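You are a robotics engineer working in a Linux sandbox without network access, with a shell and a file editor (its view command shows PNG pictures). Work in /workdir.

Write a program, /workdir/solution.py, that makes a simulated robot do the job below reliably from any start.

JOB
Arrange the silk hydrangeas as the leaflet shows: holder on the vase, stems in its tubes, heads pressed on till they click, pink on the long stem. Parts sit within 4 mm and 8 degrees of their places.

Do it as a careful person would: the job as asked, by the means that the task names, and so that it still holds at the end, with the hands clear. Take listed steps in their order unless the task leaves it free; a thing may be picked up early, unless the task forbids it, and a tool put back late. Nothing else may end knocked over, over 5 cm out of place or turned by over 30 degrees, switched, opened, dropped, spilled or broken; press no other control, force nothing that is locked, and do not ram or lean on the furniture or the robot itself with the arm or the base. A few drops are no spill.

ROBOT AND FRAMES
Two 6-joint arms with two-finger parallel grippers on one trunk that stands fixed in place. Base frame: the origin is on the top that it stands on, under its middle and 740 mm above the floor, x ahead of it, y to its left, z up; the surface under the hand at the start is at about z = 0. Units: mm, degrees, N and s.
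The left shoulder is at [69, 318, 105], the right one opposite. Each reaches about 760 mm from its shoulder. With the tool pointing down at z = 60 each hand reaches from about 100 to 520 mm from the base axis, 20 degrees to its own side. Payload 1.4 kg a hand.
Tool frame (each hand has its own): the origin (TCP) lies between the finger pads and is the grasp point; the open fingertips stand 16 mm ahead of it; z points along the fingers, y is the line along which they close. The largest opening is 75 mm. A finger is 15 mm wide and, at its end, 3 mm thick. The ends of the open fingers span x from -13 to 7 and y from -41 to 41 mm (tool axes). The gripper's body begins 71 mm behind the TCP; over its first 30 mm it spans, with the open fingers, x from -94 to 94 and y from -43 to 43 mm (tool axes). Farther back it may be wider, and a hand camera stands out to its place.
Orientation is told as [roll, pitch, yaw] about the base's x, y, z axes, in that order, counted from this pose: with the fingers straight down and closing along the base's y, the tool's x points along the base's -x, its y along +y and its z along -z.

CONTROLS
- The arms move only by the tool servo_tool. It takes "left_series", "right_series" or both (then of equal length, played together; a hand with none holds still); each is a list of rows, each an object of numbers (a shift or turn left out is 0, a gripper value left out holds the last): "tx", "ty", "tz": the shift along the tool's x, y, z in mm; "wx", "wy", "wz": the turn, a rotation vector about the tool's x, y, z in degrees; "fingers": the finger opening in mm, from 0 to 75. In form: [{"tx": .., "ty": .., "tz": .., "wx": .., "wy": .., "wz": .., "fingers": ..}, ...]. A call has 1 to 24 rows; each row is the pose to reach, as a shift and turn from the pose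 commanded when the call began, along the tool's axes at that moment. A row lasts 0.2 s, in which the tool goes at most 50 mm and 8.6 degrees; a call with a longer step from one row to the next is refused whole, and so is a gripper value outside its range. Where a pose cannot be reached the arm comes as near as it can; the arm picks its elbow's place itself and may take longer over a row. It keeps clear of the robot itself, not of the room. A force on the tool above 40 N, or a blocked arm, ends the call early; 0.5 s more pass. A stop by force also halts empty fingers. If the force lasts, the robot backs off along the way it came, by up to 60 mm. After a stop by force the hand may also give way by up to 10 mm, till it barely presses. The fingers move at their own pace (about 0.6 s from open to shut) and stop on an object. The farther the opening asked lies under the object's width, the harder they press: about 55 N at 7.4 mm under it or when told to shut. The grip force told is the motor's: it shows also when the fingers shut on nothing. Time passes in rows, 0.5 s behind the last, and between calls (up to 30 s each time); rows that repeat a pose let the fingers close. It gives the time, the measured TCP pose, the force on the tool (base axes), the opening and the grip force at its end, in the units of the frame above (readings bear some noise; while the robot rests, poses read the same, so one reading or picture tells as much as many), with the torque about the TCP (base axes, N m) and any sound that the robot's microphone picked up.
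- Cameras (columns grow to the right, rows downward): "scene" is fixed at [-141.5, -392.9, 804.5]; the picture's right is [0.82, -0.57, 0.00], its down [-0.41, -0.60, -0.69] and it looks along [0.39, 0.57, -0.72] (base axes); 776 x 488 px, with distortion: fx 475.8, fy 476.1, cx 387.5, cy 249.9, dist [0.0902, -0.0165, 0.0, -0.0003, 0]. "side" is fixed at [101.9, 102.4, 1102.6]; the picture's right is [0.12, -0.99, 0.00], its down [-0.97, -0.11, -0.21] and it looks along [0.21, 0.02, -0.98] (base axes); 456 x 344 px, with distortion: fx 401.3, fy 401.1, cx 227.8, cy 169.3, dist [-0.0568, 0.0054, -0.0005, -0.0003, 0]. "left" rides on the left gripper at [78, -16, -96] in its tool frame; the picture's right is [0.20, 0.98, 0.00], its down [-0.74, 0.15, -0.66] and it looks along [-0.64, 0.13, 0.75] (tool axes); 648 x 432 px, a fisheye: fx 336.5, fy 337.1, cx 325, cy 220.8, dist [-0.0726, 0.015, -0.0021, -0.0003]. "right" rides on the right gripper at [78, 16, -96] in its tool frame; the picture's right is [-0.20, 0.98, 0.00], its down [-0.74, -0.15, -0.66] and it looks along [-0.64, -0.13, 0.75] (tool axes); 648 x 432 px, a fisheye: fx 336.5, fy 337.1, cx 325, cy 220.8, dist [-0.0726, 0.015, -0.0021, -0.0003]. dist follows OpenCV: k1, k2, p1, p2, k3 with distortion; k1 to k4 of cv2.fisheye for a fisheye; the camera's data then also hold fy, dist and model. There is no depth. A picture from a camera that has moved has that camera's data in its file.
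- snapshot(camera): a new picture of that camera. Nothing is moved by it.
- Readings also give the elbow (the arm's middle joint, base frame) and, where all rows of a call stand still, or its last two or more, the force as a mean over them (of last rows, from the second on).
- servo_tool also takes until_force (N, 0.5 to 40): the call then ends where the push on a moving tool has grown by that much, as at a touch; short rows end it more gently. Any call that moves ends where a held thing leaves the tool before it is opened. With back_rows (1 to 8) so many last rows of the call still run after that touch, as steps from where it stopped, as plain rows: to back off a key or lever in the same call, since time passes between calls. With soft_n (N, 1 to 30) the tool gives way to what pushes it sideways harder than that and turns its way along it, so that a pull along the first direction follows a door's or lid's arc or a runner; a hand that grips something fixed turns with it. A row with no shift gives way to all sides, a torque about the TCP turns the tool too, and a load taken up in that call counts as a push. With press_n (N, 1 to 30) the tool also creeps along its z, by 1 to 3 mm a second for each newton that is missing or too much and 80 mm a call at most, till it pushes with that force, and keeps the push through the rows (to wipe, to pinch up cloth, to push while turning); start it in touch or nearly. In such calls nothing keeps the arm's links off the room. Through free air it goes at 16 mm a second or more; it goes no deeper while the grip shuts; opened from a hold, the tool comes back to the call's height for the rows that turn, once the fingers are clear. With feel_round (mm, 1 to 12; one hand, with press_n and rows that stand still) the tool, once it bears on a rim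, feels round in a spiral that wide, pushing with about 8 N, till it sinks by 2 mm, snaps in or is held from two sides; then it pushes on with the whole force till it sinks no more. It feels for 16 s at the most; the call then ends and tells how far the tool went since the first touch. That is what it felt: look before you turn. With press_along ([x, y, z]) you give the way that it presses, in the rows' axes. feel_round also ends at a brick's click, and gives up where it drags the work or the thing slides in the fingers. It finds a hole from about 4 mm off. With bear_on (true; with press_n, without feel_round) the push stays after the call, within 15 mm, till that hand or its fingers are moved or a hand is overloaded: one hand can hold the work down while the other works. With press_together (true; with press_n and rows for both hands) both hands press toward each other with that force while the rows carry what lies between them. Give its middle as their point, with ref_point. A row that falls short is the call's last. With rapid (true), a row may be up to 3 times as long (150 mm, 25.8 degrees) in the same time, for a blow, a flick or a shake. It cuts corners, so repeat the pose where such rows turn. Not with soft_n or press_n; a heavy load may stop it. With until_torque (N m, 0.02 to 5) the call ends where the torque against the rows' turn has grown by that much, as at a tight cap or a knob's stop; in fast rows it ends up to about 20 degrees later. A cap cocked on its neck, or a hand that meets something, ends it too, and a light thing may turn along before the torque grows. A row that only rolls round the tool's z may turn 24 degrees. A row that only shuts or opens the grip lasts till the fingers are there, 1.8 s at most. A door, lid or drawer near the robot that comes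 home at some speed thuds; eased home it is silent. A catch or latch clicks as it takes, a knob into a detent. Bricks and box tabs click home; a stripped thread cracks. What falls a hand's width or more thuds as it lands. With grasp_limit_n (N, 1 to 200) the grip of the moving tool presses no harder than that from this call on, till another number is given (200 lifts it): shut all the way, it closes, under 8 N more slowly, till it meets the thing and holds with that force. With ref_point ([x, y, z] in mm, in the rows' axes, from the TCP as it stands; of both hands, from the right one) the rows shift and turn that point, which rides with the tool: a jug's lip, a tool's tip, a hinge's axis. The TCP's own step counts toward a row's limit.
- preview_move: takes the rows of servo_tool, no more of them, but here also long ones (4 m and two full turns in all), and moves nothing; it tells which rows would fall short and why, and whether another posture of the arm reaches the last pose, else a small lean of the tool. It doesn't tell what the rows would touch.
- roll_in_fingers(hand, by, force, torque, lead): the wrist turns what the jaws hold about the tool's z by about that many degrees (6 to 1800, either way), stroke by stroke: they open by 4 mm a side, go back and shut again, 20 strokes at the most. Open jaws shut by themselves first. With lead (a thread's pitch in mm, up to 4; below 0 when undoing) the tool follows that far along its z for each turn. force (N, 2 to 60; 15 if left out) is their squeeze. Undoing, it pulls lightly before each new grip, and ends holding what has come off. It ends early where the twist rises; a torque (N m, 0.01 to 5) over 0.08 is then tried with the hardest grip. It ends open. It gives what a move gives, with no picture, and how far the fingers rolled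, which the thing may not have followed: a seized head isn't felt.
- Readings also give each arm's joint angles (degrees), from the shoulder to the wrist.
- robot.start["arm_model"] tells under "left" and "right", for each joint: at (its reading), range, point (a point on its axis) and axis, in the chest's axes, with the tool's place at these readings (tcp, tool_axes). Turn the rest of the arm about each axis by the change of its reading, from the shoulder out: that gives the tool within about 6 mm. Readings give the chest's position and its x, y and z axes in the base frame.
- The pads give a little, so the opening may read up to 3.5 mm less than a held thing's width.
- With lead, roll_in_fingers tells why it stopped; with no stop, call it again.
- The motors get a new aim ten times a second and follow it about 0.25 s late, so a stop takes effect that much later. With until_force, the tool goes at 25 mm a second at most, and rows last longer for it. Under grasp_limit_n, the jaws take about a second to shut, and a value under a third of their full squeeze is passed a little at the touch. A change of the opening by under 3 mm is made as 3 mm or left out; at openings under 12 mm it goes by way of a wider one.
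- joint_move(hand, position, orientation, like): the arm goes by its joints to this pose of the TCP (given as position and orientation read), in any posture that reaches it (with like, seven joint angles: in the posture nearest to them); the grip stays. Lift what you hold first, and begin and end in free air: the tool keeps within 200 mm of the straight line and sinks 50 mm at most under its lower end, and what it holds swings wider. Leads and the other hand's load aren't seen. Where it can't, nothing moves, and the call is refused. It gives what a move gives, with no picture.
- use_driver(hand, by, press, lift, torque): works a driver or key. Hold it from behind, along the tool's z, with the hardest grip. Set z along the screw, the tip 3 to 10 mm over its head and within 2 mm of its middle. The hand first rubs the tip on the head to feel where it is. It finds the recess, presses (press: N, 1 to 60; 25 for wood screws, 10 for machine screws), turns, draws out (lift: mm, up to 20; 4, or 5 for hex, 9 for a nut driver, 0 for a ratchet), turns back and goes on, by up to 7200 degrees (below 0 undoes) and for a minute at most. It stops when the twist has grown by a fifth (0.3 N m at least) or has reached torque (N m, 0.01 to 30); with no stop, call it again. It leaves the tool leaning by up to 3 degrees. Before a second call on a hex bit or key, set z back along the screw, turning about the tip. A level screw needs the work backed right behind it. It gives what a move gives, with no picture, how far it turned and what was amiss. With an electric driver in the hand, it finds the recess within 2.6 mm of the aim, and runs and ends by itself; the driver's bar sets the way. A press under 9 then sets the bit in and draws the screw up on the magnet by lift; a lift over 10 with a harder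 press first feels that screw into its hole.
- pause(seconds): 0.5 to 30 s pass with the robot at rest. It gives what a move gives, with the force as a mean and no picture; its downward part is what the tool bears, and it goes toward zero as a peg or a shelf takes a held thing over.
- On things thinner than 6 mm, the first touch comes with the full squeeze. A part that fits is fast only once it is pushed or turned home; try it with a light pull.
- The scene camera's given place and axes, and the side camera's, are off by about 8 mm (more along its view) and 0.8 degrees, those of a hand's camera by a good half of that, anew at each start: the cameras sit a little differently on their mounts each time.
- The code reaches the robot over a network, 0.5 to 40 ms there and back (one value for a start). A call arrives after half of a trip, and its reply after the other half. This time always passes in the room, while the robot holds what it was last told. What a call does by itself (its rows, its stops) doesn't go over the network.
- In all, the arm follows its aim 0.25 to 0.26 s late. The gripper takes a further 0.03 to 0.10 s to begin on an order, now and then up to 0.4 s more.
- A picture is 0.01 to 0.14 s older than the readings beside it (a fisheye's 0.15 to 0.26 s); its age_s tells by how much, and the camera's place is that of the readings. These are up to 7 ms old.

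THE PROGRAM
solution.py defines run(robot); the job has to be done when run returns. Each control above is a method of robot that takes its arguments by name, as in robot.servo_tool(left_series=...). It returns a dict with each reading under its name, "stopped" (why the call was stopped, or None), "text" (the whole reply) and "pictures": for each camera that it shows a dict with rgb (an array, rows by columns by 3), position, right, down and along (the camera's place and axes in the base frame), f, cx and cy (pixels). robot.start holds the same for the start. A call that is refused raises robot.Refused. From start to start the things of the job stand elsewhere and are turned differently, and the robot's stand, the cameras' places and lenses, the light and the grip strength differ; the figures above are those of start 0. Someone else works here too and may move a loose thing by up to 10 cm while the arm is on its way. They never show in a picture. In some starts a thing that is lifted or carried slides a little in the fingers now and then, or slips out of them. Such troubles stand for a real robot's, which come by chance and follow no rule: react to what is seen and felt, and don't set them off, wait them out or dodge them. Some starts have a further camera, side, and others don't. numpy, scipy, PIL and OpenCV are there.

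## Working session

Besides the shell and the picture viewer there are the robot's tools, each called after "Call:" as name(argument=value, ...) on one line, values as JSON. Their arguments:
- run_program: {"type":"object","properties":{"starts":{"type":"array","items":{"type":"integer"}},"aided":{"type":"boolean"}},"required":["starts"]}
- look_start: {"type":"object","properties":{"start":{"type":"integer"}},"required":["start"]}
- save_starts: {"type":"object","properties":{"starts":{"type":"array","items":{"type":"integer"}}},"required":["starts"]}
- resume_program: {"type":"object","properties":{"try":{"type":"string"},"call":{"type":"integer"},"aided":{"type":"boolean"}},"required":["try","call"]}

Start 0 reads:
t: 0.0
left_position: [186.7, 629.0, 109.0]
left_orientation: [0.2, 0.6, 0.9]
left_force: [0.3, -0.1, 0.5]
left_ft_torque: [0.02, 0.02, -0.02]
left_gripper_width: 74.9
left_grasp_force: 0.1
left_joint angles: [-62.4, 22.1, 0.0, 81.8, 76.1, 90.6, -61.5]
left_elbow: [114.9, 406.0, 350.0]
right_position: [397.5, -295.1, 122.1]
right_orientation: [0.5, 1.2, -0.3]
right_force: [-0.3, 0.0, -0.5]
right_ft_torque: [0.01, -0.05, -0.04]
right_gripper_width: 74.9
right_grasp_force: 0.0
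right_joint angles: [0.5, 25.9, 0.0, 73.6, 81.7, 89.5, 0.7]
right_elbow: [194.9, -299.0, 343.1]
chest position: [-0.2, 0.0, 105.0]
chest axes: [[1.0, 0.0, 0.0], [0.0, 1.0, 0.0], [0.0, 0.0, 1.0]]
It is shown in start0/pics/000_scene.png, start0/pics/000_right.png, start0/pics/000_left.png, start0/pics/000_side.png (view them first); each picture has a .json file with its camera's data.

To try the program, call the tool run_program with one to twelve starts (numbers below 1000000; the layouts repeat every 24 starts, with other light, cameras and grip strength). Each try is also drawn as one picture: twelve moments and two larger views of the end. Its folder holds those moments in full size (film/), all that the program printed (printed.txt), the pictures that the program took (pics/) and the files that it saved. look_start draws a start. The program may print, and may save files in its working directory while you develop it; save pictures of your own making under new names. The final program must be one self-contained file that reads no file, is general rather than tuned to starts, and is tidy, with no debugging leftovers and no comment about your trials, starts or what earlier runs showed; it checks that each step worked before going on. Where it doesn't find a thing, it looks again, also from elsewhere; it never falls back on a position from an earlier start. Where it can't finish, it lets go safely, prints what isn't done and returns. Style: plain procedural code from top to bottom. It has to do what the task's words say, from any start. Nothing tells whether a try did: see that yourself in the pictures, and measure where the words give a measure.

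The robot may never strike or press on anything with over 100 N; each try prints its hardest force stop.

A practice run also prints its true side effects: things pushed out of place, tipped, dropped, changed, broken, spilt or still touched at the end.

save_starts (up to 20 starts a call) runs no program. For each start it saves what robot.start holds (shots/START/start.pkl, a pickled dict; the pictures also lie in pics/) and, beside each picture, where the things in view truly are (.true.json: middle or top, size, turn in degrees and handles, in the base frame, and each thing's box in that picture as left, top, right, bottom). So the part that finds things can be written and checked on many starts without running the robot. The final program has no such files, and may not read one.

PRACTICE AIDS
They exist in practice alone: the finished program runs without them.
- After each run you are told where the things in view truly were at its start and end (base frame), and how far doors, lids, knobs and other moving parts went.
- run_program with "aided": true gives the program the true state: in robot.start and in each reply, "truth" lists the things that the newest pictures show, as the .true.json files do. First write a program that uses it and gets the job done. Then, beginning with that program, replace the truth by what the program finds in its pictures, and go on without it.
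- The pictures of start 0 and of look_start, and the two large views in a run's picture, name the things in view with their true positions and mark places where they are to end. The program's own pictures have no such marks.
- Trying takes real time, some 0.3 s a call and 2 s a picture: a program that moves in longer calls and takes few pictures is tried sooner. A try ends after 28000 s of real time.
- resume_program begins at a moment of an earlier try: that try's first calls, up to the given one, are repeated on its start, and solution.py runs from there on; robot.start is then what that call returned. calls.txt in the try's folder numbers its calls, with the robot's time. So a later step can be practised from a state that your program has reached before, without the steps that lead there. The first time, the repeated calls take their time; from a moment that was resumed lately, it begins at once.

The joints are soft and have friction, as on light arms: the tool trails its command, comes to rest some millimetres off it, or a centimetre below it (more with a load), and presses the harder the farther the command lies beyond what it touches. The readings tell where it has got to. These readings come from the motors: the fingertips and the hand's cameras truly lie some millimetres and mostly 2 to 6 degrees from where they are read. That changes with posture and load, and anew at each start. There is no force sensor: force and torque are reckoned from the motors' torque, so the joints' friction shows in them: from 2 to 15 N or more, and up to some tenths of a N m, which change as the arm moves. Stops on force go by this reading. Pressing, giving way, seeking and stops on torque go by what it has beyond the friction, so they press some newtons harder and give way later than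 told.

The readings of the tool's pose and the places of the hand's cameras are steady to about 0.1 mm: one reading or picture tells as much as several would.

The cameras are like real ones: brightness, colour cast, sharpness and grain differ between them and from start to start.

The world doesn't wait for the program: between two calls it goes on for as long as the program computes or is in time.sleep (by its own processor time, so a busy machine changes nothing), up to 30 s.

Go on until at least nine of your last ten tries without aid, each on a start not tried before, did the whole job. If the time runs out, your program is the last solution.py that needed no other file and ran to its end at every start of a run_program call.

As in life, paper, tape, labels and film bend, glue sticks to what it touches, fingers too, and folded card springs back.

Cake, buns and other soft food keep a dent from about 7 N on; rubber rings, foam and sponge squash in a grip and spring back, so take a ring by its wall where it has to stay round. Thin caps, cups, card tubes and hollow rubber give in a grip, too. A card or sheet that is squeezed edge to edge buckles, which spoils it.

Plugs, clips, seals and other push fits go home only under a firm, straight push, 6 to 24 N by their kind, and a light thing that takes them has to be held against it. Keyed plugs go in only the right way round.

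```bash
cd /workdir; ls -laR . | head -60; for f in start0/pics/*.json; do echo $f; cat $f; echo; done; nproc; free -g; python3 -V; pip list 2>/dev/null
```

```text
.:
total 16
drwxr-xr-x  4 agent agent 4096 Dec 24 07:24 .
drwxr-xr-x 22 root  root  4096 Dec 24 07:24 ..
drwxr-xr-x  2 agent agent 4096 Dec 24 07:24 pics
drwxr-xr-x  3 agent agent 4096 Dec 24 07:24 start0

./pics:
total 8
drwxr-xr-x 2 agent agent 4096 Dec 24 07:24 .
drwxr-xr-x 4 agent agent 4096 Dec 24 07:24 ..

./start0:
total 12
drwxr-xr-x 3 agent agent 4096 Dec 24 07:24 .
drwxr-xr-x 4 agent agent 4096 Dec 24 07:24 ..
drwxr-xr-x 2 agent agent 4096 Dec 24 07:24 pics

./start0/pics:
total 1492
drwxr-xr-x 2 agent agent   4096 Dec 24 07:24 .
drwxr-xr-x 3 agent agent   4096 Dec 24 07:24 ..
-rw-r--r-- 1 agent agent    269 Jan  1  1970 000_left.json
-rw-r--r-- 1 agent agent 362532 Jan  1  1970 000_left.png
-rw-r--r-- 1 agent agent    273 Jan  1  1970 000_right.json
-rw-r--r-- 1 agent agent 314347 Jan  1  1970 000_right.png
-rw-r--r-- 1 agent agent    272 Jan  1  1970 000_scene.json
-rw-r--r-- 1 agent agent 556865 Jan  1  1970 000_scene.png
-rw-r--r-- 1 agent agent    276 Jan  1  1970 000_side.json
-rw-r--r-- 1 agent agent 262579 Jan  1  1970 000_side.png
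start0/pics/000_left.json
{"position": [110.0, 609.8, 206.5], "right": [-0.2177, 0.976, 0.0061], "down": [0.7428, 0.1616, 0.6497], "along": [0.6331, 0.146, -0.7601], "f": 336.5, "cx": 325.0, "cy": 220.8, "fy": 337.1, "dist": [-0.0726, 0.015, -0.0021, -0.0003], "model": "fisheye", "age_s": 0.24}
start0/pics/000_right.json
{"position": [321.9, -279.8, 220.9], "right": [0.208, 0.9781, 0.0041], "down": [0.7513, -0.1625, 0.6396], "along": [0.6263, -0.1299, -0.7687], "f": 336.5, "cx": 325.0, "cy": 220.8, "fy": 337.1, "dist": [-0.0726, 0.015, -0.0021, -0.0003], "model": "fisheye", "age_s": 0.211}
start0/pics/000_scene.json
{"position": [-141.5, -392.9, 804.5], "right": [0.8243, -0.5662, 0.0], "down": [-0.4102, -0.5972, -0.6893], "along": [0.3903, 0.5681, -0.7245], "f": 475.8, "cx": 387.5, "cy": 249.9, "fy": 476.1, "dist": [0.0902, -0.0165, 0.0, -0.0003, 0], "model": "radial", "age_s": 0.12}
start0/pics/000_side.json
{"position": [101.9, 102.4, 1102.6], "right": [0.1164, -0.9932, 0.0], "down": [-0.9709, -0.1138, -0.2106], "along": [0.2092, 0.0245, -0.9776], "f": 401.3, "cx": 227.8, "cy": 169.3, "fy": 401.1, "dist": [-0.0568, 0.0054, -0.0005, -0.0003, 0], "model": "radial", "age_s": 0.131}
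2
               total        used        free      shared  buff/cache   available
Mem:               3           0           3           0           0           3
Swap:              0           0           0
Python 3.13.15
```

View /workdir/start0/pics/000_scene.png

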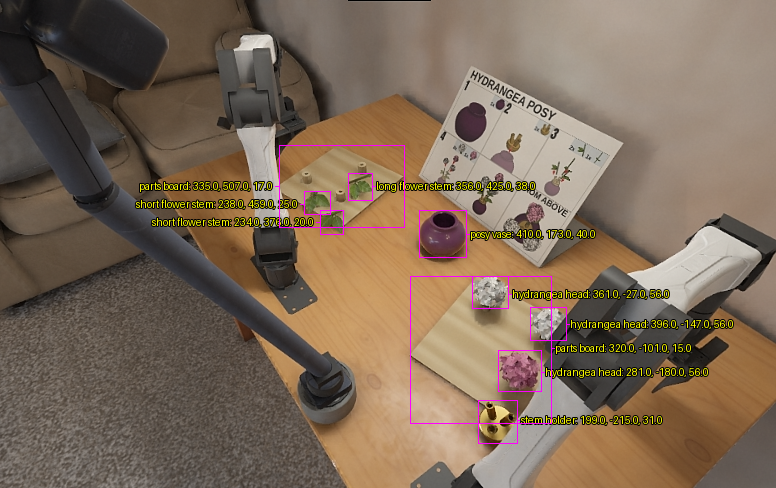

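View /workdir/start0/pics/000_right.png

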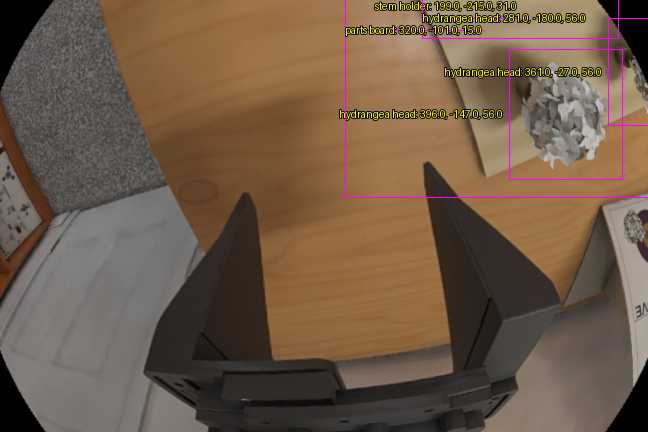

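View /workdir/start0/pics/000_left.png

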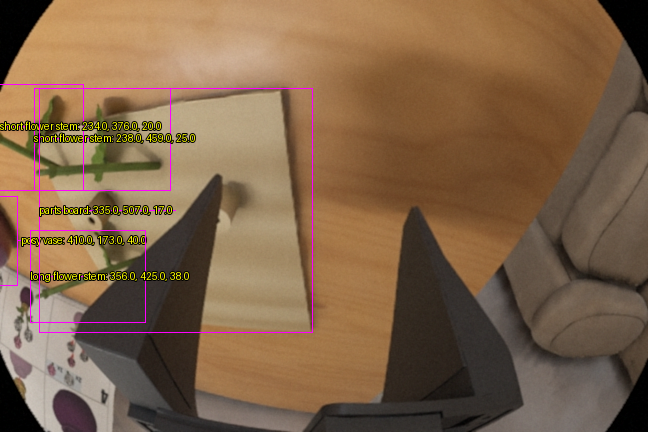

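View /workdir/start0/pics/000_side.png

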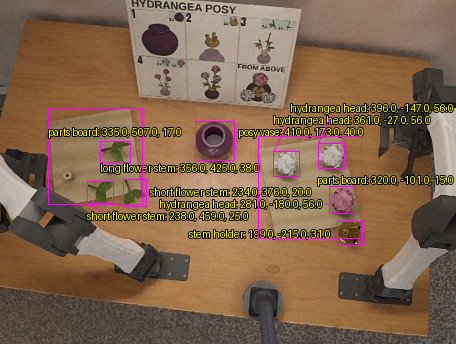

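Call:
save_starts(starts=[0,1,2,3,4,5,6,7,8,9,10,11])

```text
shots/0: start.pkl, pics/000_scene.true.json, pics/000_right.true.json, pics/000_left.true.json, pics/000_side.true.json
shots/1: start.pkl, pics/000_scene.true.json, pics/000_right.true.json, pics/000_left.true.json, pics/000_side.true.json
shots/2: start.pkl, pics/000_scene.true.json, pics/000_right.true.json, pics/000_left.true.json, pics/000_side.true.json
shots/3: start.pkl, pics/000_scene.true.json, pics/000_right.true.json, pics/000_left.true.json, pics/000_side.true.json
shots/4: start.pkl, pics/000_scene.true.json, pics/000_right.true.json, pics/000_left.true.json, pics/000_side.true.json
shots/5: start.pkl, pics/000_scene.true.json, pics/000_right.true.json, pics/000_left.true.json, pics/000_side.true.json
shots/6: start.pkl, pics/000_scene.true.json, pics/000_right.true.json, pics/000_left.true.json, pics/000_side.true.json
shots/7: start.pkl, pics/000_scene.true.json, pics/000_right.true.json, pics/000_left.true.json, pics/000_side.true.json
shots/8: start.pkl, pics/000_scene.true.json, pics/000_right.true.json, pics/000_left.true.json, pics/000_side.true.json
shots/9: start.pkl, pics/000_scene.true.json, pics/000_right.true.json, pics/000_left.true.json, pics/000_side.true.json
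shots/10: start.pkl, pics/000_scene.true.json, pics/000_right.true.json, pics/000_left.true.json, pics/000_side.true.json
shots/11: start.pkl, pics/000_scene.true.json, pics/000_right.true.json, pics/000_left.true.json, pics/000_side.true.json
```

```bash
cd /workdir; ls -R shots/0 shots/1; cat shots/0/pics/000_scene.true.json; echo; python3 -c "
import pickle,numpy as np
d=pickle.load(open('shots/0/start.pkl','rb'))
for k,v in d.items():
    if k=='pictures':
        for c,p in v.items(): print(c,{a:(b.shape if hasattr(b,'shape') else b) for a,b in p.items()})
    else: print(k,':',v)
"; python3 -c "
import numpy,scipy,cv2,PIL; print(numpy.__version__,scipy.__version__,cv2.__version__,PIL.__version__)"; python3 -c "import matplotlib"; which gcc g++
```

```text
shots/0:
pics
start.pkl

shots/0/pics:
000_left.json
000_left.png
000_left.true.json
000_right.json
000_right.png
000_right.true.json
000_scene.json
000_scene.png
000_scene.true.json
000_side.json
000_side.png
000_side.true.json

shots/1:
pics
start.pkl

shots/1/pics:
000_left.json
000_left.png
000_left.true.json
000_right.json
000_right.png
000_right.true.json
000_scene.json
000_scene.png
000_scene.true.json
000_side.json
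000_side.png
000_side.true.json
{"time_s": 0.0, "things": [{"name": "posy vase", "centre": [410.0, 173.0, 40.0], "size": [108.0, 108.0, 80.0], "yaw": -176.0, "tilt": 0, "foot_top_z": [0.0, 80.0], "box": [419, 210, 466, 257]}, {"name": "stem holder", "centre": [199.0, -215.0, 31.0], "size": [58.0, 58.0, 54.0], "yaw": -128.0, "tilt": 11, "foot_top_z": [-3.0, 66.0], "box": [478, 400, 517, 443]}, {"name": "long flower stem", "centre": [356.0, 425.0, 38.0], "size": [49.0, 59.0, 136.0], "yaw": -86.0, "tilt": 50, "foot_top_z": [-24.0, 101.0], "box": [348, 173, 372, 200]}, {"name": "short flower stem", "centre": [238.0, 459.0, 25.0], "size": [49.0, 59.0, 99.0], "yaw": -97.0, "tilt": 51, "foot_top_z": [-27.0, 77.0], "box": [304, 191, 330, 214]}, {"name": "short flower stem", "centre": [234.0, 376.0, 20.0], "size": [49.0, 59.0, 99.0], "yaw": -145.0, "tilt": 57, "foot_top_z": [-27.0, 68.0], "box": [320, 210, 343, 234]}, {"name": "hydrangea head", "centre": [281.0, -180.0, 56.0], "size": [56.0, 54.0, 71.0], "yaw": -74.0, "tilt": 0, "foot_top_z": [20.0, 91.0], "box": [498, 350, 541, 391]}, {"name": "hydrangea head", "centre": [361.0, -27.0, 56.0], "size": [56.0, 54.0, 71.0], "yaw": -74.0, "tilt": 0, "foot_top_z": [20.0, 91.0], "box": [472, 276, 508, 308]}, {"name": "hydrangea head", "centre": [396.0, -147.0, 56.0], "size": [56.0, 54.0, 71.0], "yaw": -74.0, "tilt": 0, "foot_top_z": [20.0, 91.0], "box": [530, 307, 566, 340]}, {"name": "parts board", "centre": [335.0, 507.0, 17.0], "size": [240.0, 250.0, 34.0], "yaw": -74.0, "tilt": 0, "foot_top_z": [0.0, 34.0], "box": [279, 145, 404, 227]}, {"name": "parts board", "centre": [320.0, -101.0, 15.0], "size": [240.0, 250.0, 29.0], "yaw": -74.0, "tilt": 0, "foot_top_z": [0.0, 29.0], "box": [410, 276, 551, 423]}]}
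stopped : None
text : t: 0.0
left_position: [186.7, 629.0, 109.0]
left_orientation: [0.2, 0.6, 0.9]
left_force: [0.3, -0.1, 0.5]
left_ft_torque: [0.02, 0.02, -0.02]
left_gripper_width: 74.9
left_grasp_force: 0.1
left_joint angles: [-62.4, 22.1, 0.0, 81.8, 76.1, 90.6, -61.5]
left_elbow: [114.9, 406.0, 350.0]
right_position: [397.5, -295.1, 122.1]
right_orientation: [0.5, 1.2, -0.3]
right_force: [-0.3, 0.0, -0.5]
right_ft_torque: [0.01, -0.05, -0.04]
right_gripper_width: 74.9
right_grasp_force: 0.0
right_joint angles: [0.5, 25.9, 0.0, 73.6, 81.7, 89.5, 0.7]
right_elbow: [194.9, -299.0, 343.1]
chest position: [-0.2, 0.0, 105.0]
chest axes: [[1.0, 0.0, 0.0], [0.0, 1.0, 0.0], [0.0, 0.0, 1.0]]
t : 0.0
left_position : [186.7, 629.0, 109.0]
left_orientation : [0.2, 0.6, 0.9]
left_force : [0.3, -0.1, 0.5]
left_ft_torque : [0.02, 0.02, -0.02]
left_gripper_width : 74.9
left_grasp_force : 0.1
left_joint angles : [-62.4, 22.1, 0.0, 81.8, 76.1, 90.6, -61.5]
left_elbow : [114.9, 406.0, 350.0]
right_position : [397.5, -295.1, 122.1]
right_orientation : [0.5, 1.2, -0.3]
right_force : [-0.3, 0.0, -0.5]
right_ft_torque : [0.01, -0.05, -0.04]
right_gripper_width : 74.9
right_grasp_force : 0.0
right_joint angles : [0.5, 25.9, 0.0, 73.6, 81.7, 89.5, 0.7]
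right_elbow : [194.9, -299.0, 343.1]
chest position : [-0.2, 0.0, 105.0]
chest axes : [[1.0, 0.0, 0.0], [0.0, 1.0, 0.0], [0.0, 0.0, 1.0]]
scene {'position': (3,), 'right': (3,), 'down': (3,), 'along': (3,), 'f': 475.8, 'cx': 387.5, 'cy': 249.9, 'fy': 476.1, 'dist': (5,), 'model': 'radial', 'age_s': 0.12, 'rgb': (488, 776, 3)}
right {'position': (3,), 'right': (3,), 'down': (3,), 'along': (3,), 'f': 336.5, 'cx': 325.0, 'cy': 220.8, 'fy': 337.1, 'dist': (4,), 'model': 'fisheye', 'age_s': 0.211, 'rgb': (432, 648, 3)}
left {'position': (3,), 'right': (3,), 'down': (3,), 'along': (3,), 'f': 336.5, 'cx': 325.0, 'cy': 220.8, 'fy': 337.1, 'dist': (4,), 'model': 'fisheye', 'age_s': 0.24, 'rgb': (432, 648, 3)}
side {'position': (3,), 'right': (3,), 'down': (3,), 'along': (3,), 'f': 401.3, 'cx': 227.8, 'cy': 169.3, 'fy': 401.1, 'dist': (5,), 'model': 'radial', 'age_s': 0.131, 'rgb': (344, 456, 3)}
arm_model : {'left': {'at': [-62.35, 22.1, 0.0, 81.83, 76.14, 90.62, -61.45], 'range': [[-148.0, 173.0], [-88.0, 118.0], [0.0, 0.0], [2.0, 175.0], [-88.0, 88.0], [2.0, 178.0], [-118.0, 118.0]], 'point': [[60.0, 300.0, -40.9], [69.3, 317.7, 0.0], [69.3, 317.7, 0.0], [115.4, 405.7, 244.6], [232.4, 629.1, 243.9], [250.7, 664.1, 169.8], [232.0, 629.2, 134.6]], 'axis': [[0.0, 0.0, -1.0], [-0.8858, 0.464, 0.0], [0.0, 0.0, 0.0], [-0.8858, 0.464, 0.0], [-0.8858, 0.464, 0.0], [0.464, 0.8858, -0.0012], [0.0102, -0.004, 0.9999]], 'slides': [False, False, False, False, False, False, False], 'tcp': [186.7, 629.0, 4.1], 'tool_axes': [[-0.9998, -0.0157, 0.0101], [-0.0157, 0.9999, 0.0042], [-0.0102, 0.004, -0.9999]]}, 'right': {'at': [0.47, 25.86, 0.0, 73.62, 81.73, 89.5, 0.73], 'range': [[-148.0, 173.0], [-88.0, 118.0], [0.0, 0.0], [2.0, 175.0], [-88.0, 88.0], [2.0, 178.0], [-118.0, 118.0]], 'point': [[60.0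, -300.0, -40.9], [80.0, -299.8, 0.0], [80.0, -299.8, 0.0], [195.1, -298.9, 237.6], [446.7, -296.8, 256.4], [484.6, -296.5, 181.6], [444.4, -296.5, 147.2]], 'axis': [[0.0, 0.0, 1.0], [-0.0083, 1.0, 0.0], [0.0, 0.0, 0.0], [-0.0083, 1.0, 0.0], [-0.0083, 1.0, 0.0], [-0.9997, -0.0083, 0.021], [-0.0211, 0.0085, -0.9997]], 'slides': [False, False, False, False, False, False, False], 'tcp': [397.6, -295.2, 17.1], 'tool_axes': [[-0.9998, 0.0045, 0.0211], [0.0047, 1.0, 0.0084], [-0.0211, 0.0085, -0.9997]]}}
2.3.5 1.16.1 4.12.0 12.3.0Traceback (most recent call last):
  File "<string>", line 1, in <module>
    import matplotlib
ModuleNotFoundError: No module named 'matplotlib'
which: no gcc in (/usr/local/sbin:/usr/local/bin:/usr/sbin:/usr/bin:/sbin:/bin)
which: no g++ in (/usr/local/sbin:/usr/local/bin:/usr/sbin:/usr/bin:/sbin:/bin)
```

Call:
save_starts(starts=[12,13,14,15,16,17,18,19,20,21,22,23])

```text
shots/12: start.pkl, pics/000_scene.true.json, pics/000_right.true.json, pics/000_left.true.json, pics/000_side.true.json
shots/13: start.pkl, pics/000_scene.true.json, pics/000_right.true.json, pics/000_left.true.json, pics/000_side.true.json
shots/14: start.pkl, pics/000_scene.true.json, pics/000_right.true.json, pics/000_left.true.json, pics/000_side.true.json
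shots/15: start.pkl, pics/000_scene.true.json, pics/000_right.true.json, pics/000_left.true.json, pics/000_side.true.json
shots/16: start.pkl, pics/000_scene.true.json, pics/000_right.true.json, pics/000_left.true.json, pics/000_side.true.json
shots/17: start.pkl, pics/000_scene.true.json, pics/000_right.true.json, pics/000_left.true.json, pics/000_side.true.json
shots/18: start.pkl, pics/000_scene.true.json, pics/000_right.true.json, pics/000_left.true.json, pics/000_side.true.json
shots/19: start.pkl, pics/000_scene.true.json, pics/000_right.true.json, pics/000_left.true.json, pics/000_side.true.json
shots/20: start.pkl, pics/000_scene.true.json, pics/000_right.true.json, pics/000_left.true.json, pics/000_side.true.json
shots/21: start.pkl, pics/000_scene.true.json, pics/000_right.true.json, pics/000_left.true.json, pics/000_side.true.json
shots/22: start.pkl, pics/000_scene.true.json, pics/000_right.true.json, pics/000_left.true.json, pics/000_side.true.json
shots/23: start.pkl, pics/000_scene.true.json, pics/000_right.true.json, pics/000_left.true.json, pics/000_side.true.json
```

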